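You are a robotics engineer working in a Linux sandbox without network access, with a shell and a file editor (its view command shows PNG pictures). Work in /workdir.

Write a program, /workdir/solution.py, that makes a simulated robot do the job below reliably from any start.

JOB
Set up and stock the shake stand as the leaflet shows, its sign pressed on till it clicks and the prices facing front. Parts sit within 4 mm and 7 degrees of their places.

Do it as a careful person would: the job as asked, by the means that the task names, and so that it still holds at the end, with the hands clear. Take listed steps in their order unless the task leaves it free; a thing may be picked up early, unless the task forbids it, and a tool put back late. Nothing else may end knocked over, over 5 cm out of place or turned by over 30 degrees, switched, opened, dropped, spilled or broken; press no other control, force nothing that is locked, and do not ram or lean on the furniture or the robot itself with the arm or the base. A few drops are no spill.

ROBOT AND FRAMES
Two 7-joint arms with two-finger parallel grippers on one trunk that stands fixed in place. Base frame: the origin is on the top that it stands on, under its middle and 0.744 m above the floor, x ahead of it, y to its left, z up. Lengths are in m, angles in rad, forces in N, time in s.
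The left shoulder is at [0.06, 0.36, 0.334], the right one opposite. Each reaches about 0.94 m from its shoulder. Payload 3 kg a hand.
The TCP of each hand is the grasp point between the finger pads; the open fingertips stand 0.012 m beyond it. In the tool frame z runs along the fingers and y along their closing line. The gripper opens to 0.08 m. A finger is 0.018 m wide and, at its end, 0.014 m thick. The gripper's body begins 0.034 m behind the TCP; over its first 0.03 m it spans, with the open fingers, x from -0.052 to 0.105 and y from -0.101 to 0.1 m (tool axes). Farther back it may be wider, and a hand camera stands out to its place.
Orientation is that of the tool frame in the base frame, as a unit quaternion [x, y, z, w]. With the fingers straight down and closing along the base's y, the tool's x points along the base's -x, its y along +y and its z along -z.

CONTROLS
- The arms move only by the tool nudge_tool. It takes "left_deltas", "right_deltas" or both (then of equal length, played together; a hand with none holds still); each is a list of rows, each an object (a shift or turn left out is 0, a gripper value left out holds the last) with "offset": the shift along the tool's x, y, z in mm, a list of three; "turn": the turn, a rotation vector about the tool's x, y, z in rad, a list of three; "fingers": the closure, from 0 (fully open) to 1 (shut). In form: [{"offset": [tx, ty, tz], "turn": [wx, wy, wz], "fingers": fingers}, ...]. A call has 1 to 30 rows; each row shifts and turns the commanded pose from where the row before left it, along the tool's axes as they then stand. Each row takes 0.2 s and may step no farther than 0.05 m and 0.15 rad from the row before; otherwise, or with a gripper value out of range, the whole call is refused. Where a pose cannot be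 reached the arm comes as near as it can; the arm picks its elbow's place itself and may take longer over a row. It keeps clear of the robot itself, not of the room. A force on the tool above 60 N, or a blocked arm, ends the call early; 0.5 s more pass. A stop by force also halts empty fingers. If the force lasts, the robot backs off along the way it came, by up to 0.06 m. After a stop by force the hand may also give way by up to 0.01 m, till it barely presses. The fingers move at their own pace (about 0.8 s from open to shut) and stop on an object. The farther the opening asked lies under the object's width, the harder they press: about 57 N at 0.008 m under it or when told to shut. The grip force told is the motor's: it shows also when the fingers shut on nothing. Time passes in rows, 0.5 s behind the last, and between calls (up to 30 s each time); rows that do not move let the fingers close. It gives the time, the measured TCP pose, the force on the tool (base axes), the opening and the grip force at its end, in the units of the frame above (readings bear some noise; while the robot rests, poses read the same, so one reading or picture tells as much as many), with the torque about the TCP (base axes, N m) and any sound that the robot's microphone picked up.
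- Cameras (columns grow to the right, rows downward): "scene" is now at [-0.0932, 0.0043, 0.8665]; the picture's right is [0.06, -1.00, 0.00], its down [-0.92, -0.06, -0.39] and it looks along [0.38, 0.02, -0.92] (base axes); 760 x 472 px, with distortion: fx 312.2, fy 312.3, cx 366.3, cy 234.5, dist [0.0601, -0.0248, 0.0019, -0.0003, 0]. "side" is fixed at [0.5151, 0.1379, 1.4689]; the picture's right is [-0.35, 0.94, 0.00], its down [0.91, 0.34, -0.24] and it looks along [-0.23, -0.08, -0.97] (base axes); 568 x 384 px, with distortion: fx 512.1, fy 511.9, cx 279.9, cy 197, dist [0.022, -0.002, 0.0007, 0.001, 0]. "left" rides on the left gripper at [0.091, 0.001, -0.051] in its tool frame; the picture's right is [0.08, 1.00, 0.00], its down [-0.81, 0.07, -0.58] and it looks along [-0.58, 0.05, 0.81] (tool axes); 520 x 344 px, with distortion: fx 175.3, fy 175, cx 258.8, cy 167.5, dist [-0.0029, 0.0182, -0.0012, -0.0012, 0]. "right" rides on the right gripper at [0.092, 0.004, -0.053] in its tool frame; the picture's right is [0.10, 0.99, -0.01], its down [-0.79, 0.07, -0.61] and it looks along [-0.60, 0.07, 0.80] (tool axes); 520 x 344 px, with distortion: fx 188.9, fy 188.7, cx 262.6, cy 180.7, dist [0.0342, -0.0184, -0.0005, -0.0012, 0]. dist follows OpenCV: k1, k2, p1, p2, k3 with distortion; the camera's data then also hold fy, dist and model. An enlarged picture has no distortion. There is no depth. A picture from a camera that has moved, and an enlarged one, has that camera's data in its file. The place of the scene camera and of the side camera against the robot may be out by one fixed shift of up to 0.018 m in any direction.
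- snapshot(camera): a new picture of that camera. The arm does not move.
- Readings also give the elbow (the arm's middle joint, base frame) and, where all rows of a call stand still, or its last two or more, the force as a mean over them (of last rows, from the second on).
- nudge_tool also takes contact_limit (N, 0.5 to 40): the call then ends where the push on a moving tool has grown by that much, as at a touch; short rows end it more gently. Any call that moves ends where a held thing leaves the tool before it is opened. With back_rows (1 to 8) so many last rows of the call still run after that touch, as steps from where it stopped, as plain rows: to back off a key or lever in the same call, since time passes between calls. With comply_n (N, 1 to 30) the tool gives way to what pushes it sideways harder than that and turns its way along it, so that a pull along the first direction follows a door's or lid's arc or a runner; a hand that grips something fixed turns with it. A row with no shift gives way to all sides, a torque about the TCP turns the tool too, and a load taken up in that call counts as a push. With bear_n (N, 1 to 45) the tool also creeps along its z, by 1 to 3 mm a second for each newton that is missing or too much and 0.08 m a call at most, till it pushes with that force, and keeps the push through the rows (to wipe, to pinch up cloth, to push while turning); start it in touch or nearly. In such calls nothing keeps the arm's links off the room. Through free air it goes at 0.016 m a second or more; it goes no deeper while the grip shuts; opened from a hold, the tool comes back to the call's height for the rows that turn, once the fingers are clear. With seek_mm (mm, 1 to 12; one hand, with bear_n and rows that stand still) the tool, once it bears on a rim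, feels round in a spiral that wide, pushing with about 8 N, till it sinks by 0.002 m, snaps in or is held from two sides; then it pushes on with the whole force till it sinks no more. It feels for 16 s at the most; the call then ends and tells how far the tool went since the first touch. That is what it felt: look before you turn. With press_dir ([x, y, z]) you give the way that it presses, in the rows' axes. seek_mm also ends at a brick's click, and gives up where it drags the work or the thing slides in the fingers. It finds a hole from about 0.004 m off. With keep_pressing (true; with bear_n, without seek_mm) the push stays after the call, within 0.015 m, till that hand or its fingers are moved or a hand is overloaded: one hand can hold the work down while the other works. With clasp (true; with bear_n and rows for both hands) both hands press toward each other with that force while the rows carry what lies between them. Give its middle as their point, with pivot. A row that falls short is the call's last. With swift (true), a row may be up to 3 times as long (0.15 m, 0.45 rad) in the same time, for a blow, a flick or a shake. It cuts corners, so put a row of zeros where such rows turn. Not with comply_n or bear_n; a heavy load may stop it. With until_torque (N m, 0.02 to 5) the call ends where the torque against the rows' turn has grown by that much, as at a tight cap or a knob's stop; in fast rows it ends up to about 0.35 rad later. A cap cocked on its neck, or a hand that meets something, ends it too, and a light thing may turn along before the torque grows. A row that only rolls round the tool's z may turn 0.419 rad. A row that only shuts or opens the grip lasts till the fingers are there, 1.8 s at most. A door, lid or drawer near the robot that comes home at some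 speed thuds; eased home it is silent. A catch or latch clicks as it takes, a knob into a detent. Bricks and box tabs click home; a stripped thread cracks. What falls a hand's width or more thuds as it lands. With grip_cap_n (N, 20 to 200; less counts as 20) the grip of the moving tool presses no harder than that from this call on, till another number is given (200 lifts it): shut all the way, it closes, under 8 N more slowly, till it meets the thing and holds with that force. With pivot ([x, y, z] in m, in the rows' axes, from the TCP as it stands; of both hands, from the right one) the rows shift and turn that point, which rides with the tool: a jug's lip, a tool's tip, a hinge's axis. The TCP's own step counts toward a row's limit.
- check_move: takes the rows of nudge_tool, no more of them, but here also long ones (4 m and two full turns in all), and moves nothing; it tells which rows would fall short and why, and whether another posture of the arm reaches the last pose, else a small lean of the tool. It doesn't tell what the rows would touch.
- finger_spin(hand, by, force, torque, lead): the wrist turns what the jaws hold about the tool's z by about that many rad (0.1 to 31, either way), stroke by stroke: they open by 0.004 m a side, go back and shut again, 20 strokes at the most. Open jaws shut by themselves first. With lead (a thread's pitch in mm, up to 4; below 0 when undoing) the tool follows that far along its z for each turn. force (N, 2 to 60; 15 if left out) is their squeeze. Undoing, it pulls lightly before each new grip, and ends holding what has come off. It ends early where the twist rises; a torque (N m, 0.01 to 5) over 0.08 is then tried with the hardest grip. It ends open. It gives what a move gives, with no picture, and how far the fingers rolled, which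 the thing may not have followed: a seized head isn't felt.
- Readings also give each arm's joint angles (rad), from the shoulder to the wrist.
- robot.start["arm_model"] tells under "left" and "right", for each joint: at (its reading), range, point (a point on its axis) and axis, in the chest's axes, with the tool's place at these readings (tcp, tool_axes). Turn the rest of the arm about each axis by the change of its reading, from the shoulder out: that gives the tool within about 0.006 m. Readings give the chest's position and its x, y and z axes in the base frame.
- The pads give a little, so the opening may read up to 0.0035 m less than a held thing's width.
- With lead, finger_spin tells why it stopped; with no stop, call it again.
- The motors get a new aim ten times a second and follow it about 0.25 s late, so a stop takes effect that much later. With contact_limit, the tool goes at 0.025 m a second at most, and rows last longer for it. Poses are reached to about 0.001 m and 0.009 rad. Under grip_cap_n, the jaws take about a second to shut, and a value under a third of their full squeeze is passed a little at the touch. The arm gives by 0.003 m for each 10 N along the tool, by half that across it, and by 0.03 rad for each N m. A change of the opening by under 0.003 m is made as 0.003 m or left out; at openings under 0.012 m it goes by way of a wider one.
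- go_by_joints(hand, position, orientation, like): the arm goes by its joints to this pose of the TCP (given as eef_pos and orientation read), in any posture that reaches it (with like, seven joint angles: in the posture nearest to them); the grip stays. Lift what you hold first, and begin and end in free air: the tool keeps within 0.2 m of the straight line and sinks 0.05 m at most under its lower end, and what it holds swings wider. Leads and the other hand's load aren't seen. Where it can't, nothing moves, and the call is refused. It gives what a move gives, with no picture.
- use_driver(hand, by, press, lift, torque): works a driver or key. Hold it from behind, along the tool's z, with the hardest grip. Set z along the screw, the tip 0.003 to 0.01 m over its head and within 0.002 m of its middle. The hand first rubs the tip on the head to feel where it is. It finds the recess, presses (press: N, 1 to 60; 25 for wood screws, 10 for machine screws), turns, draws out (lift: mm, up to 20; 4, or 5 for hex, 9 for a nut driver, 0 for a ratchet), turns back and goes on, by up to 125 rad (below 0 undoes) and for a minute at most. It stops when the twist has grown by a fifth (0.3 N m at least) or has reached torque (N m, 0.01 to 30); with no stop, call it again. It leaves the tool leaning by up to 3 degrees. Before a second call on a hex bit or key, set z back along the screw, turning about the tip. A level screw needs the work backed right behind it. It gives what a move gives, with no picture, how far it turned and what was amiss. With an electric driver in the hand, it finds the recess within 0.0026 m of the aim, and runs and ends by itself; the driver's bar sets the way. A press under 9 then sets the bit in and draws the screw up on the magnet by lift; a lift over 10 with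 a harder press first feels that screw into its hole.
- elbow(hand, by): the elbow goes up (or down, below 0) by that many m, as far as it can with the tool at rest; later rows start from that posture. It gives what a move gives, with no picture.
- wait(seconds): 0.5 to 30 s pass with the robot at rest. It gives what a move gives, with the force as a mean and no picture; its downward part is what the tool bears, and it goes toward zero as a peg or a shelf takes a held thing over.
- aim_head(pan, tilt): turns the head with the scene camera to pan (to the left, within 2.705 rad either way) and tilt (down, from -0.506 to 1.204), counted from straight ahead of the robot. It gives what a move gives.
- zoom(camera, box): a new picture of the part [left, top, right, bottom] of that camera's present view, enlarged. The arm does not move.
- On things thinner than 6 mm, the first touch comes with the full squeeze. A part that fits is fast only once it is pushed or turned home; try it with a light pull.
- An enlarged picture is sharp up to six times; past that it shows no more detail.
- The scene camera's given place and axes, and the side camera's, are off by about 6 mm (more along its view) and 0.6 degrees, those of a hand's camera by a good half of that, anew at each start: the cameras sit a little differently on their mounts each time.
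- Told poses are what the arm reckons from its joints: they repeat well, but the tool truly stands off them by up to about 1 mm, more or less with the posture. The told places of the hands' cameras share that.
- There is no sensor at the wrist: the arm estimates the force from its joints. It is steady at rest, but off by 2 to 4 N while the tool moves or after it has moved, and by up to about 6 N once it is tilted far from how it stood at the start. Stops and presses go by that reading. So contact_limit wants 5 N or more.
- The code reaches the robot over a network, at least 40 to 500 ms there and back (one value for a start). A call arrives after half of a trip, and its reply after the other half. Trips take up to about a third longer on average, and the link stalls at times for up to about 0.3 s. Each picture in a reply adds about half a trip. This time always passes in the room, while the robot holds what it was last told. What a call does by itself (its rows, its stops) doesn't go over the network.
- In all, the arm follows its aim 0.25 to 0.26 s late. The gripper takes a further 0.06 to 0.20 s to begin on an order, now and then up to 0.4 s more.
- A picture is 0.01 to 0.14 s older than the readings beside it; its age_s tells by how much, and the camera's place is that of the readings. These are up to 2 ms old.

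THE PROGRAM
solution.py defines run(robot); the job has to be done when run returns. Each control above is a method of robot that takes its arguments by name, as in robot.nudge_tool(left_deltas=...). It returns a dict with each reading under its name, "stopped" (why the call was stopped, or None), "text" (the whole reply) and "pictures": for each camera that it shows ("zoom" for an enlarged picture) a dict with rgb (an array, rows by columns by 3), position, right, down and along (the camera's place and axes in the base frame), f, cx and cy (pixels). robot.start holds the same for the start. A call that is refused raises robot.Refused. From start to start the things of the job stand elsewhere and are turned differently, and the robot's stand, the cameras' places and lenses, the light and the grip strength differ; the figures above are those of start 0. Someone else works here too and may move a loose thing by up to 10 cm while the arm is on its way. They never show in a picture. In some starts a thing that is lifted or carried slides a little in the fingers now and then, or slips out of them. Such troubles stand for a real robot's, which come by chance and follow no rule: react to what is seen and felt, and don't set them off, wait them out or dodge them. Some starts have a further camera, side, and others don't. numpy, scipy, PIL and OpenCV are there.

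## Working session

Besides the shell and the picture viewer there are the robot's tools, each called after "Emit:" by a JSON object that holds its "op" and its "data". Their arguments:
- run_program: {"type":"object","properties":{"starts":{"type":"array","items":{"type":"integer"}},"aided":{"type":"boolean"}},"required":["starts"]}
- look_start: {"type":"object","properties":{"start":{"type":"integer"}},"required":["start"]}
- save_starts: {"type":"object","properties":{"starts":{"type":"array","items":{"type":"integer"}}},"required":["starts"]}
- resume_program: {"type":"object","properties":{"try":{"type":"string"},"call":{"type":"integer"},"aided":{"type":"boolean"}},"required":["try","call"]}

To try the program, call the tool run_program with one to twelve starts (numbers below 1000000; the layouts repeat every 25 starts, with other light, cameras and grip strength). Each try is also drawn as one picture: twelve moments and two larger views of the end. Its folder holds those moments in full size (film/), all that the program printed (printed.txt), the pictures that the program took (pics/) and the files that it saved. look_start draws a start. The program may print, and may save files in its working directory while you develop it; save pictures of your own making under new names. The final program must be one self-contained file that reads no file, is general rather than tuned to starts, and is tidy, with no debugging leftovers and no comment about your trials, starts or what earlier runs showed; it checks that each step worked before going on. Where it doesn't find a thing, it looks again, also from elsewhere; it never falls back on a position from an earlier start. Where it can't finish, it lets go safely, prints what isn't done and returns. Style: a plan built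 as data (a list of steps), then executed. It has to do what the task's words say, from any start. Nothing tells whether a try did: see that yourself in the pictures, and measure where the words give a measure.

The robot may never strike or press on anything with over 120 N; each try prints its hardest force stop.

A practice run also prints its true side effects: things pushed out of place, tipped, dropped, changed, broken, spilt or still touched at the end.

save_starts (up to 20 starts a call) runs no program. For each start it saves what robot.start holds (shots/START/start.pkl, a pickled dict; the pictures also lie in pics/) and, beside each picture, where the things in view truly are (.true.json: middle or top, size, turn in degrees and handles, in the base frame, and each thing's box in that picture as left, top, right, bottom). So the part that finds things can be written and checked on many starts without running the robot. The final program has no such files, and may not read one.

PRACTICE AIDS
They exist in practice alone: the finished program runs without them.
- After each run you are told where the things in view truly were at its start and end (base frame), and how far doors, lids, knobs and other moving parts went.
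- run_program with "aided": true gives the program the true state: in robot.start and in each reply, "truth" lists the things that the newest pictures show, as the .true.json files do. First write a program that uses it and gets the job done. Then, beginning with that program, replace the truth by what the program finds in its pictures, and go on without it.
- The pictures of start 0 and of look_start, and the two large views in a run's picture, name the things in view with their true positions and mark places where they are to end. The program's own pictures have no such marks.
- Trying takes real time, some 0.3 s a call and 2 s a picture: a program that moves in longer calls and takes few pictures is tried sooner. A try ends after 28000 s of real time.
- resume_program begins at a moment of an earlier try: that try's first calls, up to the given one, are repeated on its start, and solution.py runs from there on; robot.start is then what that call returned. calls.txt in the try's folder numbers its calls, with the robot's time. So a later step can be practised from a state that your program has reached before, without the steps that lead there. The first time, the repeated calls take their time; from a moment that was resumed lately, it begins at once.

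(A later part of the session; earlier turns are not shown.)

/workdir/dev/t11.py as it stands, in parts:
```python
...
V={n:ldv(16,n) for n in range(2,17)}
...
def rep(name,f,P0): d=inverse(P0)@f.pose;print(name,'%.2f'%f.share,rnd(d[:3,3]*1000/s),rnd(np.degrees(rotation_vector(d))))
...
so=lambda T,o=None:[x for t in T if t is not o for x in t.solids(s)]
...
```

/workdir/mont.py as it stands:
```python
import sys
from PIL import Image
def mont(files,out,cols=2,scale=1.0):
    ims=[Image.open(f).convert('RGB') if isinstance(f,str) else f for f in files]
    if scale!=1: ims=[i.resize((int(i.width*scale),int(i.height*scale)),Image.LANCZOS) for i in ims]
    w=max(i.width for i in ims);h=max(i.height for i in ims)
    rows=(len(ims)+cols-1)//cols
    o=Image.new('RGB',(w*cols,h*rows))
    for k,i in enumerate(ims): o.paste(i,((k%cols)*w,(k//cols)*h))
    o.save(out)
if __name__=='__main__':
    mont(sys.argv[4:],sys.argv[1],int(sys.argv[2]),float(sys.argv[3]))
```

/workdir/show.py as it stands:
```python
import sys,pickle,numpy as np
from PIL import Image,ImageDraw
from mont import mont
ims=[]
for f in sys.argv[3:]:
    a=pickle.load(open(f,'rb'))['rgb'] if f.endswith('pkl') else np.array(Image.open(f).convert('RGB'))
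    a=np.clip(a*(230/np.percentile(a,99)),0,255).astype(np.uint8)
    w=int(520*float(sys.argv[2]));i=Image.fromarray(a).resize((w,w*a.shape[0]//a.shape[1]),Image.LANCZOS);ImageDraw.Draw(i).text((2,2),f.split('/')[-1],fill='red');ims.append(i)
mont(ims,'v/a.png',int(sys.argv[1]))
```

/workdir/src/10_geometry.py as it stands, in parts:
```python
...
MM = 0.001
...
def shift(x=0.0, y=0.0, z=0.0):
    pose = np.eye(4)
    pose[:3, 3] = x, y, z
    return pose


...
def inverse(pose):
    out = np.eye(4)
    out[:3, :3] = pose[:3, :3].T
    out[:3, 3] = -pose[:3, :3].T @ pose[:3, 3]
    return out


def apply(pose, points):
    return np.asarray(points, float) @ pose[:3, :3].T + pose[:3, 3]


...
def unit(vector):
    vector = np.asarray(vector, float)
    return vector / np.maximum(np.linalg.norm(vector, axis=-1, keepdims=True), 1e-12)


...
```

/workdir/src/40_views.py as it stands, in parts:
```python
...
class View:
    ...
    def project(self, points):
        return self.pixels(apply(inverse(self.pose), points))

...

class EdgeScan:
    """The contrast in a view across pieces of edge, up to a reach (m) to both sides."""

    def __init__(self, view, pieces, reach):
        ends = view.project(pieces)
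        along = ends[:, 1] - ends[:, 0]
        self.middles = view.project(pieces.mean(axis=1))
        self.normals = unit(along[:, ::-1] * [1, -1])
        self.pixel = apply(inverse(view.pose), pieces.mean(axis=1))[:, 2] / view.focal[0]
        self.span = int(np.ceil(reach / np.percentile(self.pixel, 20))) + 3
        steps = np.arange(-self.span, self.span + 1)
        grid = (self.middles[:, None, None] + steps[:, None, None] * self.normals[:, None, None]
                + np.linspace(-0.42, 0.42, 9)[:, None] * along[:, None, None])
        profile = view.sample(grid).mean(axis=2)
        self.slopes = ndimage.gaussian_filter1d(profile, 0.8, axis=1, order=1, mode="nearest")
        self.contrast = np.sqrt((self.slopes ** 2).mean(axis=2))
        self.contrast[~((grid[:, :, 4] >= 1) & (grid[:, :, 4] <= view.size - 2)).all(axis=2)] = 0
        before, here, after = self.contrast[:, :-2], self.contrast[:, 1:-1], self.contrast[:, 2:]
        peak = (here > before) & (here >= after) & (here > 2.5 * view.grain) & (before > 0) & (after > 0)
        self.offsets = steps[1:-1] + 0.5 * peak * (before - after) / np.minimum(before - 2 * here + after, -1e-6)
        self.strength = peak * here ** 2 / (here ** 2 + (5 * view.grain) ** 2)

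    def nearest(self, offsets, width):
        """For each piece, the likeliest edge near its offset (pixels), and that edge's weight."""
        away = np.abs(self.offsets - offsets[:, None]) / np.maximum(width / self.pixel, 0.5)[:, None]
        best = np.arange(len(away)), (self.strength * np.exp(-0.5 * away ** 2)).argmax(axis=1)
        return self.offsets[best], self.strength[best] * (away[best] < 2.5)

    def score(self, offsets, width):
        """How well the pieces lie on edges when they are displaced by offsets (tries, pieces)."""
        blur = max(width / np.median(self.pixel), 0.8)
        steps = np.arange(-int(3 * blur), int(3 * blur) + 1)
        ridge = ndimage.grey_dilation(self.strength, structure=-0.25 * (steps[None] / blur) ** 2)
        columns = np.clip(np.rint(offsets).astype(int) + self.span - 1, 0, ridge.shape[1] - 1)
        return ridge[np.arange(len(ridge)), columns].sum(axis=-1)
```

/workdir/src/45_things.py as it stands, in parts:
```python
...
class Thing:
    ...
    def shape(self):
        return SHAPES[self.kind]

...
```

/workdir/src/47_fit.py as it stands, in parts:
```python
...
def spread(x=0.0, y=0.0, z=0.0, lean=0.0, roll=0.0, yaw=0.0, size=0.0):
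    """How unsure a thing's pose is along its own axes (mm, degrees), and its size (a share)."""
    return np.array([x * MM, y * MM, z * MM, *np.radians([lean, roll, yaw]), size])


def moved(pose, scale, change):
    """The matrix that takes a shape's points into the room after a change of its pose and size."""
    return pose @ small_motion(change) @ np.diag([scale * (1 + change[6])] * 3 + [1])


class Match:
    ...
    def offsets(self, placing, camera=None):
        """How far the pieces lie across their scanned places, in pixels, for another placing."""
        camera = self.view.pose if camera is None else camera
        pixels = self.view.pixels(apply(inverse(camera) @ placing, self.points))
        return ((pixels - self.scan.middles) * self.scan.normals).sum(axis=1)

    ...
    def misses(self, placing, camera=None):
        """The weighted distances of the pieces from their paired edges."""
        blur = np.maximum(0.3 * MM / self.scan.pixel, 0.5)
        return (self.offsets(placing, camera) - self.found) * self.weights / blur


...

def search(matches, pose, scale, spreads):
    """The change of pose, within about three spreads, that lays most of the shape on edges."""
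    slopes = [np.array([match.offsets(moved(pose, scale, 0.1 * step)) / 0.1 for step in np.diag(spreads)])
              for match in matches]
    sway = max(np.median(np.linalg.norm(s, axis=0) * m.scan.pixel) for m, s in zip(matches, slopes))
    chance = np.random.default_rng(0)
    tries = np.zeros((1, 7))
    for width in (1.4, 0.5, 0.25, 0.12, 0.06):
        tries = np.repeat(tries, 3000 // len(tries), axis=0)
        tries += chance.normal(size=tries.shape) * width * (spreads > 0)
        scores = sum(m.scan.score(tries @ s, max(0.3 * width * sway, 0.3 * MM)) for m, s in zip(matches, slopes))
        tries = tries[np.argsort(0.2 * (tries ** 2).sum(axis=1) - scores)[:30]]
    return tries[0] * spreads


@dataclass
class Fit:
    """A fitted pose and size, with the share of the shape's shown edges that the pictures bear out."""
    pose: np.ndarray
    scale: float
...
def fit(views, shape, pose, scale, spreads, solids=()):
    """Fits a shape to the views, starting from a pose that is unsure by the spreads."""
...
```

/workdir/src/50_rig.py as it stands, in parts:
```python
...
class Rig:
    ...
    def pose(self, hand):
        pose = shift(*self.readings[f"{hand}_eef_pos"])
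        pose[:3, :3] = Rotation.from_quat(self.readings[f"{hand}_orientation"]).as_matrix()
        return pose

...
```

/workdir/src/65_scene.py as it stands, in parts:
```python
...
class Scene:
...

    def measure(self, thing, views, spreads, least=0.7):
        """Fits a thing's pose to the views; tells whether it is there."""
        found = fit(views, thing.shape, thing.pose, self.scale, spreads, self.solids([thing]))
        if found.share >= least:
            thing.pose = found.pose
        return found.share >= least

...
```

View /workdir/v/a.png

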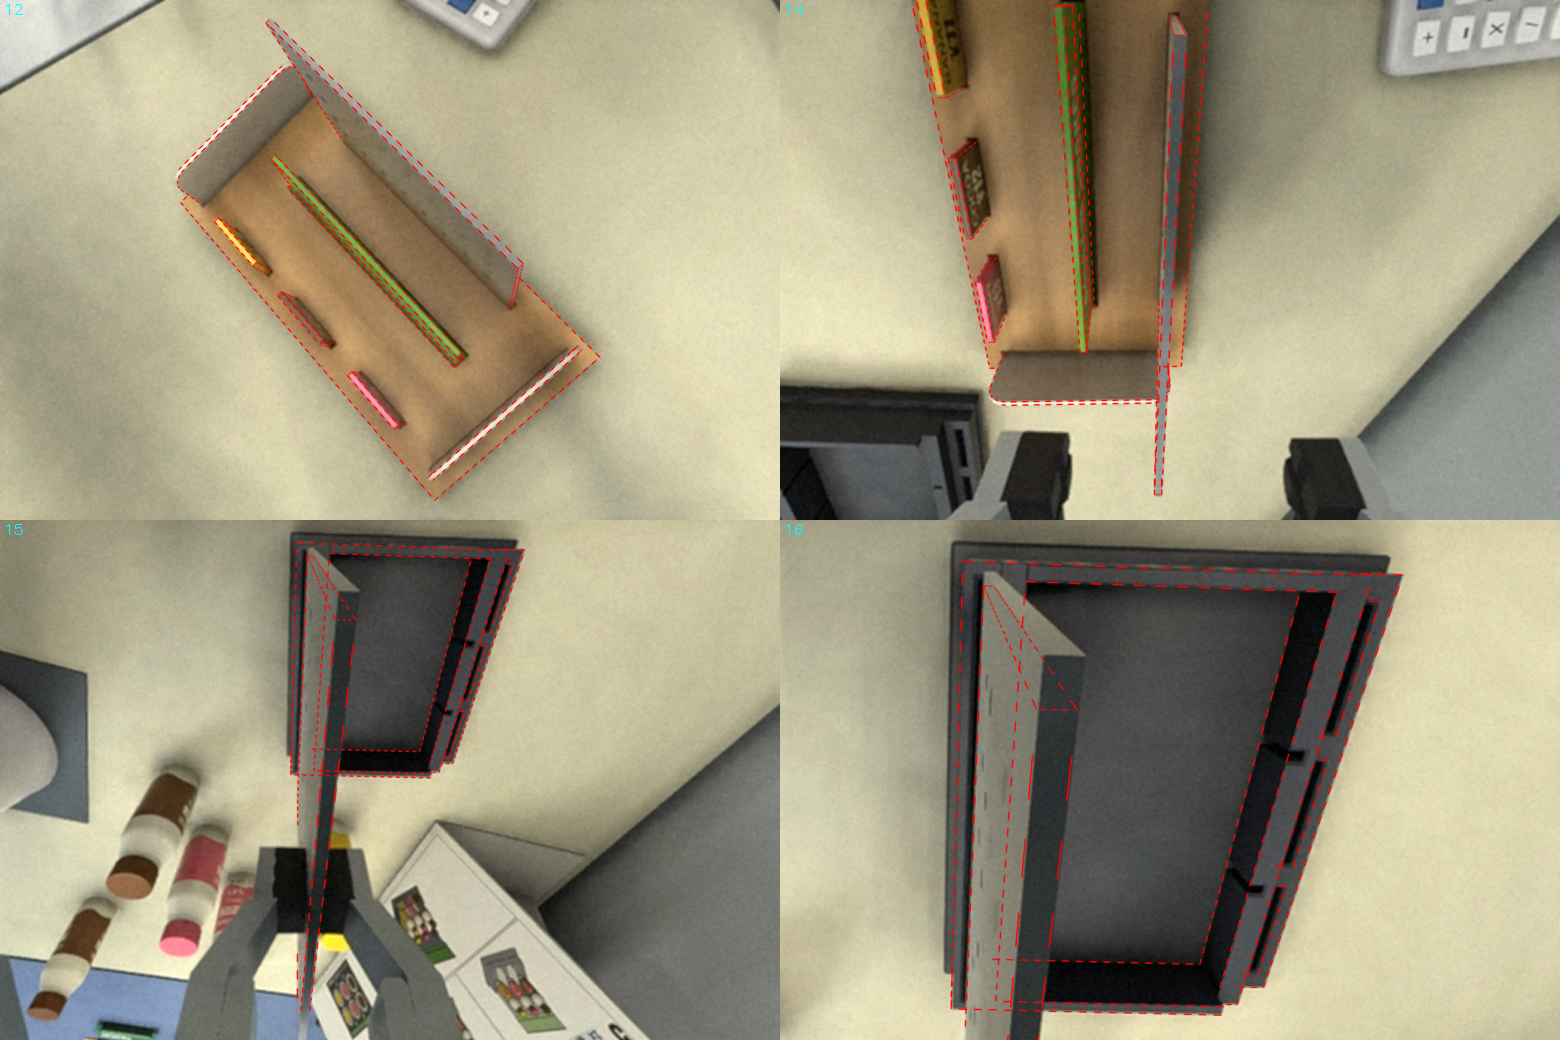

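```bash
cd /workdir && python3 - <<'E'
s=open('src/40_views.py').read()
a=s.index('class EdgeScan');b=s.index('        profile = view.sample')
s=s[:a]+'''class EdgeScan:
    """The contrast in a view across pieces of edge, in steps up to a reach (m) to both sides."""

    def __init__(self, view, pieces, reach):
        ends = view.project(pieces)
        along = ends[:, 1] - ends[:, 0]
        across = unit(along[:, ::-1] * [1, -1])
        pixel = apply(inverse(view.pose), pieces.mean(axis=1))[:, 2] / view.focal[0]
        self.step = np.maximum(pixel, 0.2 * MM)
        stride = (self.step / pixel)[:, None]
        self.middles, self.normals = view.project(pieces.mean(axis=1)), across / stride
        self.span = int(np.ceil(reach / self.step.min())) + 3
        steps = np.arange(-self.span, self.span + 1)
        grid = (self.middles[:, None, None] + steps[:, None, None] * (across * stride)[:, None, None]
                + np.linspace(-0.42, 0.42, 9)[:, None] * along[:, None, None])
'''+s[b:]
s=s.replace('self.pixel,','self.step,').replace('self.pixel)','self.step)').replace('near its offset (pixels)','near its offset (steps)')
open('src/40_views.py','w').write(s)
s=open('src/47_fit.py').read().replace('scan.pixel','scan.step').replace('in pixels, for','in steps, for')
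a=s.index('def search');b=s.index('@dataclass\nclass Fit')
s=s[:a]+'''def search(matches, pose, scale, spreads):
    """The change of pose, within about three spreads, that lays most of the shape on edges."""
    slopes = [np.array([match.offsets(moved(pose, scale, 0.1 * step)) / 0.1 for step in np.diag(spreads)])
              for match in matches]
    travel = np.concatenate([s * match.scan.step for match, s in zip(matches, slopes)], axis=1)
    sways, ways = np.linalg.eigh(travel @ travel.T / travel.shape[1])
    sways = np.sqrt(np.maximum(sways, 1e-14))
    chance = np.random.default_rng(0)
    tries = np.zeros((1, 7))
    for sway in np.geomspace(1.4 * sways.max(), min(0.15 * MM, sways.max()), 7):
        kept, tries = tries, np.repeat(tries, 2400 // len(tries), axis=0)
        widths = np.minimum(sway / sways, 1.4) * chance.choice([0.3, 1.0], size=(len(tries), 7))
        tries = np.concatenate([kept, tries + (chance.normal(size=tries.shape) * widths) @ ways.T * (spreads > 0)])
        scores = sum(m.scan.score(tries @ s, max(0.3 * sway, 0.3 * MM)) for m, s in zip(matches, slopes))
        tries = tries[np.argsort(0.2 * (tries ** 2).sum(axis=1) - scores)[:30]]
    return tries[0] * spreads


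'''+s[b:]
open('src/47_fit.py','w').write(s)
E
cat >> dev/t11.py <<'E'
p=T[0]
for dx in(-4,0,4): rep('hover',fit([V[14]],p.shape,p.pose@shift(dx*MM),s,spread(1.5,0.5,0.3,2,0,0.2),so(T,p)),p.pose)
for n in(15,16):
  p=[x for x in V[n].things if x.kind=='panel'][0] if n==15 else p
  for dx,dz in((0,0),(-3,0),(-6,2),(0,-4)): rep('held',fit([V[n]],p.shape,p.pose@shift(dx*MM,0,dz*MM),s,spread(3,0.2,2,0.1,2,0.1)),p.pose)
E
python3 dev/t11.py | grep -v wrong
```

```text
[np.float32(0.37), np.float32(0.38), np.float32(0.34), np.float32(0.4), np.float32(0.37), np.float32(0.39), np.float32(0.41), np.float32(0.42), np.float32(0.39), np.float32(0.4), np.float32(0.41), np.float32(0.45), np.float32(0.44), np.float32(0.45), np.float32(0.39)]
base2 0.99 [-0.2, 0.3, 0.0] [0.0, 0.0, 0.0]
base5 0.97 [0.4, 0.1, 0.0] [0.0, 0.0, 0.0]
base9 0.90 [-0.1, -0.1, 0.0] [0.0, 0.0, -0.0]
base10 0.93 [0.1, -0.4, 0.0] [0.0, 0.0, 0.1]
base16 0.81 [-0.0, -0.5, 0.0] [0.0, 0.0, 0.0]
rack 0.93 [0.9, -1.0, 0.0] [0.0, 0.0, 0.0]
panel 0.89 [-0.4, 0.1, 0.3] [3.2, -0.0, 0.0]
sign 0.91 [0.7, -2.0, 0.0] [-2.8, 0.0, 0.0]
divider 0.97 [0.3, 0.3, 0.4] [0.3, 0.0, -0.0]
divider 0.91 [0.5, -2.3, 0.9] [-2.5, -0.0, 0.1]
ticket 0.92 [-0.4, -0.3, 0.1] [0.0, 0.0, -0.0]
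ticket 0.84 [-0.2, -0.9, 0.2] [-1.7, 0.0, -0.1]
ticket 0.80 [-0.1, -0.7, 0.2] [-0.6, 0.0, 0.0]
hover 0.99 [-0.1, 0.3, 0.5] [0.1, 0.0, -0.0]
hover 0.97 [-0.1, 0.2, 0.5] [0.0, 0.0, -0.0]
hover 0.96 [-0.1, 0.3, 0.5] [0.1, -0.0, -0.1]
held 0.96 [-4.1, -0.3, -0.1] [-0.1, 0.1, -0.0]
held 0.95 [-4.1, -0.2, -0.2] [-0.1, 0.1, -0.0]
held 0.97 [-4.1, -0.3, 0.5] [-0.1, 0.0, -0.0]
held 0.68 [8.1, -0.2, -1.9] [-0.2, 1.1, 0.1]
held 0.87 [-5.8, -0.2, 0.7] [-0.1, -0.2, -0.0]
held 0.95 [-3.8, -0.2, 1.0] [-0.1, -0.1, -0.0]
held 0.96 [-3.8, -0.2, 2.0] [-0.0, -0.1, -0.0]
held 0.59 [7.8, -0.1, -3.2] [-0.0, 3.6, 0.1]
```

```bash
cd /workdir && sed -i 's/least=0.7/least=0.6/' src/65_scene.py && cat src/*.py dev/hooks.py dev/a2.py > solution.py
```

```text
(no output)
```

Emit:
{"op": "run_program", "data": {"starts": [5], "aided": true}}

```text
start 5: the program ran to its end; ended at 589 s after 351 calls; force stops 0; side effects: none; picture: runs/017_start5/film.png
truly, at the start (base frame, m): stand base middle [0.392, -0.178, 0.02], turned 106.0 degrees; punched back panel middle [0.503, 0.143, 0.073], turned -70.0 degrees; lane divider middle [0.416, 0.244, 0.03], turned 110.0 degrees; lane divider middle [0.502, 0.01, 0.03], turned 110.0 degrees; price ticket middle [0.411, 0.109, 0.023], turned 110.0 degrees; shake bottle middle [0.248, -0.358, 0.055], turned 93.0 degrees; shake bottle middle [0.172, -0.616, 0.055], turned -103.0 degrees; price ticket middle [0.435, 0.044, 0.023], turned 110.0 degrees; shake bottle middle [0.293, -0.434, 0.055], turned -85.0 degrees; shake bottle middle [0.347, -0.507, 0.055], turned 24.0 degrees; price ticket middle [0.387, 0.174, 0.023], turned 110.0 degrees; shake bottle middle [0.378, -0.662, 0.055], turned 5.0 degrees; shake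 bottle middle [0.421, -0.383, 0.055], turned 109.0 degrees; header sign middle [0.463, 0.129, 0.03], turned 110.0 degrees; stand leaflet middle [0.63, -0.555, 0.14], turned -90.0 degrees; slotted block middle [0.459, 0.127, 0.006], turned -70.0 degrees
truly, at the end (base frame, m): stand base middle [0.392, -0.178, 0.02], turned 106.0 degrees; punched back panel middle [0.329, -0.196, 0.08], turned -74.0 degrees; lane divider middle [0.397, -0.206, 0.038], turned 106.0 degrees; lane divider middle [0.382, -0.152, 0.038], turned 106.0 degrees; price ticket middle [0.471, -0.214, 0.03], turned 106.0 degrees; shake bottle middle [0.38, -0.238, 0.068], turned 75.0 degrees; shake bottle middle [0.365, -0.185, 0.068], turned -74.0 degrees; price ticket middle [0.441, -0.106, 0.03], turned 106.0 degrees; shake bottle middle [0.352, -0.132, 0.068], turned -15.0 degrees; shake bottle middle [0.429, -0.226, 0.068], turned 17.0 degrees; price ticket middle [0.457, -0.16, 0.03], turned 105.0 degrees; shake bottle middle [0.413, -0.173, 0.068], turned 136.0 degrees; shake bottle middle [0.397, -0.118, 0.068], turned 166.0 degrees; header sign middle [0.329, -0.196, 0.167], turned 106.0 degrees; yellow trigger middle [0.324, 0.548, 0.144], turned to -0.0 degrees (shut 0.0, open 20.0); yellow-collared spray head middle [0.324, 0.52, 0.097], turned -90.0 degrees
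truly, parts that move: purple trigger turns from 0 (shut) to 20 (open) degrees: -0 at the start, -0 to -0 on the way, -0 at the end; yellow trigger turns from 0 (shut) to 20 (open) degrees: -0 at the start, -0 to -0 on the way, -0 at the end; stapler arm turns from 0 (shut) to 9 (open) degrees: -0 at the start, -0 to -0 on the way, -0 at the end
```

```bash
cd /workdir && d=$(ls -d runs/* | tail -1); echo $d; grep -v ODD $d/log.txt | cut -c1-170
```

```text
runs/017_start5
[39|86|67] calibrated 0.9235581194687533 -0.002166628790866247 TRUE [0.2, 0.5, 0.0] yaw 0.4 tilt 0 {'left': ([-2.6, 2.2, -2.0], [1.3, -0.9, 2.0]), 'right': ([2.7, -3.3, 3
[46|97|77]   measure rack [12, 13] True 0.97 moved [-2.8, 1.2, 0.0] [0.0, 0.0, -0.2] TRUE [-0.8, 0.9, -0.1] yaw -0.2 tilt 0
[46|97|78]   measure rack [12, 13] True 0.95 moved [0.0, -0.0, 0.0] [0.0, 0.0, -0.0] TRUE [-0.8, 0.9, -0.1] yaw -0.2 tilt 0
[46|97|78]   measure panel [12, 13] True 0.92 moved [-0.4, 0.3, 0.1] [3.3, -0.0, 0.1] TRUE [-0.2, 0.5, 0.3] yaw -0.3 tilt 3
[46|97|78]   measure sign [12, 13] True 0.91 moved [0.2, -1.8, 0.1] [-2.8, -0.0, 0.0] TRUE [-1.5, 1.7, -0.1] yaw -0.2 tilt 0
[46|97|78]   measure divider [12, 13] True 0.97 moved [0.2, 0.5, 0.1] [0.4, 0.0, 0.0] TRUE [0.7, 0.5, -0.3] yaw -0.2 tilt 0
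[46|97|78]   measure divider [12, 13] True 0.95 moved [0.4, -2.4, 0.7] [-2.8, -0.0, 0.1] TRUE [0.4, 2.0, -0.7] yaw -0.3 tilt 0
[46|97|78]   measure ticket [12, 13] True 0.88 moved [-0.2, 0.6, -0.1] [1.3, -0.0, -0.1] TRUE [0.6, -0.5, 0.3] yaw -0.1 tilt 0
[46|97|78]   measure ticket [12, 13] True 0.83 moved [0.1, -1.1, 0.2] [-2.0, -0.0, -0.1] TRUE [0.4, 0.0, 0.1] yaw -0.1 tilt 0
[46|97|78]   measure ticket [12, 13] True 0.89 moved [0.2, -1.0, 0.2] [-1.1, 0.0, -0.0] TRUE [0.2, 0.1, 0.0] yaw -0.2 tilt 0
[46|97|79] panel (0, 71.55, 14.4) (np.float64(0.3012315800007341), 'left') 0.7s
[50|102|82]   measure panel [14] True 0.99 moved [0.1, 0.1, 0.5] [-0.0, 0.0, -0.1] TRUE [-0.3, 0.4, -0.2] yaw -0.2 tilt 3
[54|109|86]    shut open 0.0026 grip 27.7 F [-0.4, 0.0, 1.1] M [0.41, 0.01, 0.15]
[59|116|96]    carried open 0.0026 grip 27.7 F [-0.3, 0.2, -2.0] M [0.0, 0.13, 0.0]
[60|116|97]   in hand TRUE [-0.9, -0.2, -0.5] yaw 0.3 tilt 0
[60|116|97]   measure panel [15] True 0.87 moved [-0.9, -0.2, 1.2] [0.0, -0.0, 0.0] TRUE [0.0, -0.1, -1.8] yaw 0.3 tilt 0
[61|116|98]   measure base [16] True 0.93 moved [-0.1, -0.4, 0.0] [0.0, 0.0, 0.0] TRUE [0.3, 0.9, 0.0] yaw 0.4 tilt 0
[63|120|103]    err [-0.3, -0.2, -0.2] [-1.6, 1.2, -1.4]
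[64|122|104]    err [0.2, 0.0, 0.3] [-1.6, 1.2, -1.4]
[65|126|111]    ! nudge_tool stopped in row 20 (left hand): the force on the tool changed by as much as was asked; the commanded pose now l None
[65|126|111]    down open 0.0026 grip 28.3 F [-0.1, -0.3, 0.8] M [-0.02, 0.13, 0.05]
[65|126|111]    left over [-0.7 -0.3  0.5]
[68|129|114]   measure panel [17] True 0.89 moved [-0.3, -0.0, 0.6] [0.0, -0.0, -0.1] TRUE [0.2, 0.4, -1.0] yaw 0.5 tilt 0
[68|129|114] sign (0, 71.55, 152.4) (np.float64(0.290450768663677), 'left') 0.5s
[73|137|119]   measure sign [18] True 0.97 moved [-1.2, 2.4, 0.3] [2.4, -0.0, -0.1] TRUE [0.6, -0.0, -0.4] yaw -0.1 tilt 0
[77|143|123]    shut open 0.0033 grip 28.2 F [0.5, 1.3, -0.7] M [-0.16, 0.07, 0.03]
[82|150|131]    carried open 0.0036 grip 28.1 F [0.3, 1.4, -0.7] M [-0.28, 0.04, -0.04]
[83|150|132]   in hand TRUE [0.8, 0.2, 0.1] yaw 0.4 tilt 0
[83|150|132]   measure sign [19] True 0.97 moved [1.6, 0.4, -1.0] [-0.0, -0.1, -0.0] TRUE [-0.7, -0.2, 1.1] yaw 0.4 tilt 0
[84|150|133]   measure base [20] True 0.91 moved [-0.4, -0.0, 0.0] [0.0, 0.0, 0.0] TRUE [0.7, 1.0, 0.0] yaw 0.4 tilt 0
[84|150|133]   measure panel [19] True 0.88 moved [-0.2, 0.2, 0.0] [0.1, -0.0, -0.1] TRUE [0.4, 0.3, -1.0] yaw 0.6 tilt 0
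[86|155|137]    err [0.4, 0.6, -0.1] [0.4, -2.8, 5.5]
[87|156|138]    err [-0.2, -0.4, 0.1] [0.4, -2.8, -4.5]
[88|159|141]    ! nudge_tool stopped in row 9 (left hand): the force on the tool changed by as much as was asked; the commanded pose now li snap
[88|159|141]    down open 0.0036 grip 28.2 F [-0.2, 2.3, 0.8] M [-0.09, 0.09, 0.05]
[88|159|141]    left over [0.7 0.3 1.4]
[89|162|145]    pressed open 0.0036 grip 28.0 F [-7.1, 23.1, 42.9] M [-0.21, 0.34, -0.05]
[89|162|145]    left over [ 0.1 -1.3 -0.4]
[92|166|149]   measure sign [21] True 0.84 moved [0.0, 1.8, 0.4] [-0.4, 0.0, 0.3] TRUE [0.6, -0.5, 0.6] yaw 0.3 tilt 1
[92|166|150] divider (-30, 3.6, 14.4) (np.float64(0.4959566352642503), 'left') 1.1s
[97|175|156]   measure divider [22] True 0.96 moved [-0.2, 0.2, -0.0] [0.2, -0.0, 0.0] TRUE [0.5, -0.9, -0.2] yaw -0.3 tilt 0
[101|181|160]    shut open 0.0026 grip 28.7 F [0.3, 0.9, 0.5] M [-0.1, 0.08, 0.14]
[105|187|168]    carried open 0.0026 grip 27.7 F [-0.4, 2.0, -1.3] M [-0.25, 0.1, 0.0]
[106|187|169]   in hand TRUE [0.3, 0.2, 0.8] yaw 0.2 tilt 0
[106|187|169]   measure divider [23] True 0.88 moved [-0.1, 0.4, 1.6] [-0.0, 0.2, -0.0] TRUE [0.3, -0.3, -0.8] yaw 0.2 tilt 0
[107|187|170]   measure base [24] True 0.94 moved [0.1, 0.3, 0.0] [0.0, 0.0, -0.1] TRUE [0.7, 0.6, 0.0] yaw 0.5 tilt 0
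[109|191|174]    err [-0.0, 0.2, -0.0] [-2.7, 2.3, 2.4]
[110|192|175]    err [0.0, -0.1, 0.5] [-2.7, 2.3, 2.4]
[111|197|182]    ! nudge_tool stopped in row 20 (left hand): the force on the tool changed by as much as was asked; the commanded pose now l None
[111|197|182]    down open 0.0026 grip 27.9 F [-0.5, 0.8, 1.6] M [0.04, 0.07, -0.03]
[111|197|182]    left over [ 0.1  0.2 -0.9]
[114|200|185]   measure divider [25] True 0.97 moved [-0.8, 0.2, -0.2] [0.0, 0.0, 0.1] TRUE [0.7, -0.2, 0.3] yaw 0.4 tilt 0
[114|200|186] divider (30, 3.6, 14.4) (np.float64(0.2820528697017502), 'left') 0.9s
[118|205|189]   measure divider [26] True 0.94 moved [0.2, -1.1, -0.1] [-1.1, 0.0, 0.4] TRUE [-0.7, -1.3, -0.6] yaw -0.7 tilt 0
[122|211|193]    shut open 0.0026 grip 28.6 F [0.6, 1.2, 0.4] M [-0.14, 0.2, 0.08]
[126|217|199]    carried open 0.0026 grip 28.9 F [0.9, 2.0, -1.2] M [-0.21, 0.15, 0.03]
[127|217|200]   in hand TRUE [0.1, -0.3, 0.0] yaw 0.5 tilt 0
[127|217|200]   measure divider [27] True 0.92 moved [-0.1, 0.5, 0.4] [-0.0, -0.1, 0.0] TRUE [0.2, -0.8, -0.4] yaw 0.5 tilt 0
[128|217|200]   measure base [28] True 0.91 moved [-0.1, -0.1, 0.0] [0.0, 0.0, 0.0] TRUE [0.7, 0.7, 0.0] yaw 0.5 tilt 0
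[130|220|205]    err [0.3, -0.0, 0.4] [-2.9, 2.3, 0.4]
[131|221|206]    err [0.6, 0.1, 0.4] [2.0, -5.0, -2.0]
[132|226|212]    ! nudge_tool stopped in row 20 (left hand): the force on the tool changed by as much as was asked; the commanded pose now l None
[132|226|212]    down open 0.0026 grip 28.2 F [0.1, 1.1, 1.6] M [-0.19, -0.13, 0.11]
[132|226|212]    left over [0.3 0.  0.3]
[135|229|215]   measure divider [29] True 0.98 moved [-0.6, 0.3, -0.1] [-0.1, -0.0, 0.1] TRUE [0.7, -1.1, 0.2] yaw 0.4 tilt 0
[135|229|221] bottle (-60.0, 30.6, 14.4) (np.float64(1.0826809311767418), 'left') 5.6s
[141|242|228]   measure bottle [30] True 1.00 moved [1.4, 0.9, 0.3] [0.0, 0.0, 0.0] TRUE [0.2, -0.6, -0.4] yaw -0.4 tilt 0
[145|247|231]    shut open 0.0333 grip 26.9 F [1.7, 1.7, 2.0] M [-0.42, 0.03, 0.11]
[151|256|239]    carried open 0.0333 grip 27.4 F [0.7, 1.0, -1.7] M [-0.2, 0.19, 0.05]
[152|256|240]   in hand TRUE [-0.1, -0.5, -0.0] yaw -0.5 tilt 1
[152|256|240]   measure bottle [31] True 0.97 moved [-0.8, -0.2, 0.3] [0.0, 0.3, -0.0] TRUE [0.3, -0.4, -0.4] yaw -0.5 tilt 1
[153|256|241]   measure base [32] True 0.92 moved [0.3, 0.2, 0.0] [0.0, 0.0, -0.0] TRUE [0.4, 0.5, 0.0] yaw 0.5 tilt 0
[155|260|244]    err [-0.1, -0.4, 0.2] [0.3, -0.7, -0.5]
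[156|261|245]    err [0.5, -0.2, -0.2] [0.3, -0.7, -0.5]
[158|268|252]    down open 0.0333 grip 26.9 F [-0.3, 2.8, 8.5] M [-0.21, 0.13, 0.12]
[158|268|252]    left over [-0.8 -0.3 -0.2]
[161|272|255]   measure bottle [33] True 0.96 moved [-0.6, -2.1, 1.2] [0.0, 0.0, 0.0] TRUE [1.8, 1.9, -1.6] yaw -30.5 tilt 0
[161|272|263] bottle (0.0, 30.6, 14.4) (np.float64(1.596385244393179), 'right') 8.0s
[168|296|276]   measure bottle [34] True 1.00 moved [2.7, -3.6, 0.3] [0.0, 0.0, 0.0] TRUE [0.2, -0.3, -0.4] yaw 0.8 tilt 0
[172|302|279]    shut open 0.033 grip 27.9 F [0.1, 1.7, 2.1] M [-0.07, -0.13, 0.24]
[178|311|288]    carried open 0.033 grip 27.5 F [-1.4, 0.0, -2.1] M [0.15, -0.22, 0.07]
[179|311|288]   in hand TRUE [0.4, 0.6, 0.8] yaw 0.6 tilt 0
[179|311|289]   measure bottle [35] True 1.00 moved [-0.1, -0.1, 0.2] [-0.0, 1.1, 0.0] TRUE [-0.7, 0.7, 0.5] yaw 0.6 tilt 0
[180|311|289]   measure base [36] True 0.95 moved [0.4, 0.1, 0.0] [0.0, 0.0, 0.0] TRUE [0.1, 0.5, 0.0] yaw 0.5 tilt 0
[182|315|293]    err [0.1, 0.3, -0.4] [0.3, 0.7, 2.5]
[183|316|294]    err [-0.3, 0.2, -0.5] [0.3, 0.7, 2.5]
[185|324|301]    down open 0.0327 grip 28.3 F [-2.7, 1.6, 8.7] M [-0.11, -0.1, 0.37]
[185|324|301]    left over [ 0.5 -0.6 -0.4]
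[188|328|305]   measure bottle [37] True 1.00 moved [0.4, -1.6, 1.1] [0.0, 0.0, 0.0] TRUE [0.1, 1.6, -1.5] yaw 0.5 tilt 0
[188|328|311] bottle (60.0, 30.6, 14.4) (np.float64(0.9594678711356615), 'right') 6.3s
[193|340|318]   measure bottle [38] True 0.98 moved [-4.1, 2.4, 0.4] [0.0, 0.0, 0.0] TRUE [0.6, -0.1, -0.5] yaw 30.0 tilt 0
[197|346|321]    shut open 0.0333 grip 27.7 F [0.0, 1.3, 1.7] M [-0.16, -0.24, 0.16]
[203|354|330]    carried open 0.0333 grip 27.9 F [0.6, 0.0, -1.0] M [0.05, -0.02, 0.2]
[204|354|330]   in hand TRUE [1.3, 0.9, -0.2] yaw 29.7 tilt 0
[204|354|330]   measure bottle [39] True 1.00 moved [-1.3, 0.2, -0.5] [0.0, 0.7, -0.0] TRUE [2.0, 0.7, 0.3] yaw 29.7 tilt 0
[205|354|331]   measure base [40] True 0.98 moved [0.2, 0.2, 0.0] [0.0, 0.0, -0.0] TRUE [-0.2, 0.3, 0.0] yaw 0.5 tilt 0
[207|359|335]    err [-0.7, 0.1, 0.2] [3.7, -1.7, 2.1]
[208|360|336]    err [0.4, 0.2, 0.1] [-0.9, -0.4, -5.1]
[210|368|343]    ! nudge_tool stopped in row 2 (right hand): the force on the tool changed by as much as was asked; the commanded pose now l None
[210|368|343]    down open 0.0333 grip 27.5 F [2.4, 0.2, -2.9] M [0.07, 0.26, 0.13]
[210|368|343]    left over [ 0.3 -1.7 -0.4]
[213|372|346]   measure bottle [41] True 1.00 moved [-0.2, -2.7, 1.2] [0.0, 0.0, 0.0] TRUE [-0.3, 1.0, -1.6] yaw -30.5 tilt 0
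[213|372|351] bottle (-60.0, -23.4, 14.4) (np.float64(0.3271769544215879), 'right') 4.9s
[217|381|356]   measure bottle [42] True 1.00 moved [-6.4, -4.5, 0.5] [0.0, 0.0, 0.0] TRUE [0.8, 0.3, -0.6] yaw 31.4 tilt 0
[221|387|359]    shut open 0.0323 grip 28.2 F [0.1, -0.2, 2.3] M [-0.14, -0.19, -0.04]
[227|396|369]    carried open 0.0323 grip 28.5 F [0.9, -0.5, -2.1] M [0.11, 0.05, 0.08]
[228|396|370]   in hand TRUE [1.0, 0.5, 0.3] yaw 31.4 tilt 0
[228|396|370]   measure bottle [43] True 1.00 moved [-0.6, 0.3, 0.4] [-0.0, -0.3, -0.0] TRUE [1.9, 0.2, -0.1] yaw 31.4 tilt 0
[229|396|370]   measure base [44] True 0.97 moved [-0.3, 0.0, 0.0] [0.0, 0.0, 0.0] TRUE [0.2, 0.3, 0.0] yaw 0.5 tilt 0
[231|400|375]    err [0.8, -0.7, 0.5] [2.5, 2.6, 1.0]
[232|402|376]    err [-0.4, 0.3, -0.5] [2.5, 2.6, 1.0]
[234|409|384]    down open 0.0323 grip 28.0 F [0.7, 1.1, 3.6] M [0.01, 0.02, 0.07]
[234|409|384]    left over [-1.2 -1.4 -0.2]
[237|413|388]   measure bottle [45] True 1.00 moved [-1.7, -2.0, 1.1] [0.0, 0.0, 0.0] TRUE [1.1, 1.1, -1.5] yaw 1.5 tilt 0
[237|413|390] bottle (0.0, -23.4, 14.4) (np.float64(0.36079337316173377), 'right') 2.3s
[241|421|394]   measure bottle [46] True 1.00 moved [1.3, 0.9, 0.6] [0.0, 0.0, 0.0] TRUE [1.4, -0.5, -0.7] yaw -29.6 tilt 0
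[245|426|398]    shut open 0.032 grip 28.1 F [1.4, 0.5, 0.7] M [0.02, 0.2, 0.2]
[250|434|405]    carried open 0.032 grip 27.9 F [2.0, -1.0, -3.2] M [0.11, 0.19, 0.05]
[251|434|406]   in hand TRUE [0.4, 0.1, -0.0] yaw -29.6 tilt 0
[251|434|406]   measure bottle [47] True 0.95 moved [0.0, 0.4, -0.4] [0.0, 0.1, -0.0] TRUE [0.3, -0.3, 0.4] yaw -29.6 tilt 0
[252|434|406]   measure base [48] True 0.96 moved [-0.1, 0.1, 0.0] [0.0, 0.0, 0.0] TRUE [0.3, 0.2, 0.0] yaw 0.4 tilt 0
[254|438|410]    err [0.2, -0.5, 0.5] [-0.3, -2.0, 0.6]
[255|439|412]    err [-0.2, 0.3, -0.2] [0.0, 0.0, 0.6]
[256|446|418]    ! nudge_tool stopped in row 30 (right hand): the force on the tool changed by as much as was asked; the commanded pose now  None
[256|446|418]    down open 0.032 grip 27.7 F [1.8, -1.3, -2.6] M [0.14, 0.0, 0.0]
[256|446|418]    left over [-0.3 -0.1  0.6]
[259|449|421]   measure bottle [49] True 1.00 moved [-1.0, -0.2, 1.6] [0.0, 0.0, 0.0] TRUE [0.5, 0.4, -2.0] yaw 30.4 tilt 0
[259|449|423] bottle (60.0, -23.4, 14.4) (np.float64(0.21949214771803993), 'right') 2.4s
[263|456|427]   measure bottle [50] True 1.00 moved [-2.4, -2.5, 0.5] [0.0, 0.0, 0.0] TRUE [1.1, -0.6, -0.6] yaw 0.1 tilt 0
[267|462|430]    shut open 0.0314 grip 27.6 F [-0.6, 0.9, 1.6] M [-0.18, -0.01, 0.07]
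[273|471|439]    carried open 0.0314 grip 27.8 F [1.3, 0.4, -3.0] M [-0.17, 0.08, 0.08]
[274|471|440]   in hand TRUE [0.1, 0.1, 1.1] yaw 0.6 tilt 0
[274|471|440]   measure bottle [51] True 0.93 moved [3.1, 0.1, -0.2] [0.0, -0.5, -0.0] TRUE [-2.5, 0.1, 1.3] yaw 0.6 tilt 0
[275|471|441]   measure base [52] True 0.95 moved [0.3, -0.2, 0.0] [0.0, 0.0, 0.0] TRUE [-0.0, 0.4, 0.0] yaw 0.4 tilt 0
[277|475|444]    err [0.3, 0.3, -0.0] [-0.5, -4.0, 2.6]
[278|476|445]    err [-0.2, -0.6, -0.2] [0.8, 6.0, 2.6]
[280|484|453]    down open 0.0314 grip 28.1 F [-2.2, -1.3, 9.6] M [-0.25, 0.06, 0.01]
[280|484|453]    left over [ 1.  -0.2 -0.9]
[283|488|457]   measure bottle [53] True 1.00 moved [0.3, 0.2, 1.4] [0.0, 0.0, 0.0] TRUE [0.8, 0.9, -1.8] yaw -29.6 tilt 0
[283|488|460] ticket (0.0, -71.3, 17.4) (np.float64(1.2692580005692817), 'right') 3.3s
[287|496|464]   measure ticket [54] True 1.00 moved [-1.2, 0.2, -0.4] [-2.5, 0.0, 0.1] TRUE [-0.1, -0.9, 0.7] yaw 0.8 tilt 0
[291|502|468]    shut open 0.0416 grip 28.2 F [-0.4, -0.3, 0.8] M [0.06, 0.01, 0.15]
[296|509|475]    carried open 0.0416 grip 28.2 F [-1.4, 0.1, 0.8] M [0.05, -0.25, 0.08]
[297|509|476]   in hand TRUE [0.2, -0.5, 0.5] yaw 0.5 tilt 1
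[297|509|476]   measure ticket [55] True 1.00 moved [-0.0, -0.0, 0.5] [-1.0, -0.0, 0.0] TRUE [0.2, -0.8, 0.0] yaw 0.5 tilt 1
[298|509|477]   measure base [56] True 0.99 moved [0.3, -0.2, 0.0] [0.0, 0.0, -0.1] TRUE [-0.3, 0.6, 0.0] yaw 0.6 tilt 0
[300|512|480]    err [-0.2, 0.4, -0.1] [-0.3, -1.1, -2.2]
[301|513|482]    err [0.1, -0.0, 0.1] [-0.5, 0.8, -2.1]
[302|516|484]    down open 0.0416 grip 27.5 F [0.4, 0.1, 1.5] M [-0.09, -0.05, 0.03]
[302|516|484]    left over [ 0.8  0.5 -0.3]
[305|518|487]   measure ticket [57] True 1.00 moved [0.6, 0.2, -3.3] [-0.9, -0.0, 0.0] TRUE [0.4, -0.8, 0.0] yaw 0.6 tilt 0
[305|518|491] ticket (-60.0, -71.3, 17.4) (np.float64(1.2249038705411617), 'right') 3.6s
[309|530|497]   measure ticket [58] True 1.00 moved [-1.0, 0.0, -0.2] [-0.5, -0.0, 0.1] TRUE [-0.5, 0.5, 0.3] yaw -0.3 tilt 0
[313|536|501]    shut open 0.0416 grip 27.9 F [-0.9, 0.2, 3.0] M [0.1, -0.26, 0.01]
[318|542|509]    carried open 0.0416 grip 28.1 F [0.3, 2.2, 1.1] M [-0.18, -0.01, 0.24]
[319|542|509]   in hand TRUE [-0.2, 0.2, 0.6] yaw 0.5 tilt 4
[319|542|509]   measure ticket [59] True 1.00 moved [0.0, 0.3, -0.4] [1.6, 0.0, -0.0] TRUE [-0.2, 0.5, 1.0] yaw 0.5 tilt 4
[320|542|510]   measure base [60] True 0.97 moved [-0.2, 0.2, 0.0] [0.0, 0.0, 0.2] TRUE [-0.2, 0.4, 0.0] yaw 0.4 tilt 0
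[322|546|513]    err [-0.0, -0.0, 0.2] [-0.6, -1.7, 1.9]
[323|547|515]    err [-0.2, 0.2, -0.3] [-0.6, -1.7, 1.9]
[324|549|517]    down open 0.0416 grip 28.2 F [1.4, -0.4, 1.2] M [0.02, -0.28, 0.13]
[324|549|517]    left over [ 0.4 -0.3  0.3]
[327|552|521]   measure ticket [61] True 1.00 moved [1.1, 0.5, -2.6] [-0.1, 0.0, 0.3] TRUE [-1.0, -0.7, -0.6] yaw 0.1 tilt 0
[327|552|524] ticket (60.0, -71.3, 17.4) (np.float64(0.9605774399007676), 'right') 2.7s
[331|561|529]   measure ticket [62] True 1.00 moved [-1.4, 0.1, -0.4] [-1.5, 0.0, 0.1] TRUE [-0.2, 0.2, 0.5] yaw -0.3 tilt 0
[335|567|533]    shut open 0.0416 grip 27.6 F [0.3, -0.3, 1.8] M [0.06, 0.13, 0.28]
[339|572|539]    carried open 0.0416 grip 28.2 F [-1.3, 0.6, 1.2] M [-0.05, -0.1, 0.27]
[340|572|539]   in hand TRUE [-0.2, -0.3, 0.0] yaw 0.4 tilt 4
[340|572|539]   measure ticket [63] True 1.00 moved [0.0, 1.6, -0.2] [1.8, -0.0, 0.0] TRUE [-0.2, -1.3, 0.2] yaw 0.4 tilt 4
[341|572|540]   measure base [64] True 0.97 moved [0.2, 0.0, 0.0] [0.0, 0.0, -0.2] TRUE [-0.4, 0.4, 0.0] yaw 0.6 tilt 0
[343|576|543]    err [0.4, 0.4, 0.1] [-2.6, 2.2, -2.6]
[344|577|544]    err [-0.6, -0.5, -0.0] [-0.2, -0.2, 7.0]
[345|579|547]    down open 0.0416 grip 27.7 F [2.0, 0.3, 1.9] M [-0.1, -0.07, 0.15]
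[345|579|547]    left over [-0.7 -0.3  0.1]
[348|582|551]   measure ticket [65] True 0.97 moved [-1.2, 0.3, -3.0] [-1.1, 0.0, 0.6] TRUE [1.0, -0.8, -0.3] yaw 0.0 tilt 0
```

```bash
cd /workdir && sed -i "s/a=pickle.load(open(f,'rb'))\['rgb'\]/a=(lambda d:d.get('view',d)['rgb'])(pickle.load(open(f,'rb')))/" show.py && python3 show.py 3 1 runs/017_start5/p0{19,21,30,31,51,54,55,63,65}.pkl; grep -i "snap" runs/017_start5/calls.txt | head -3 | cut -c1-300
```

```text
1 0.1 s snapshot
2 0.2 s snapshot
6 8.6 s snapshot
```

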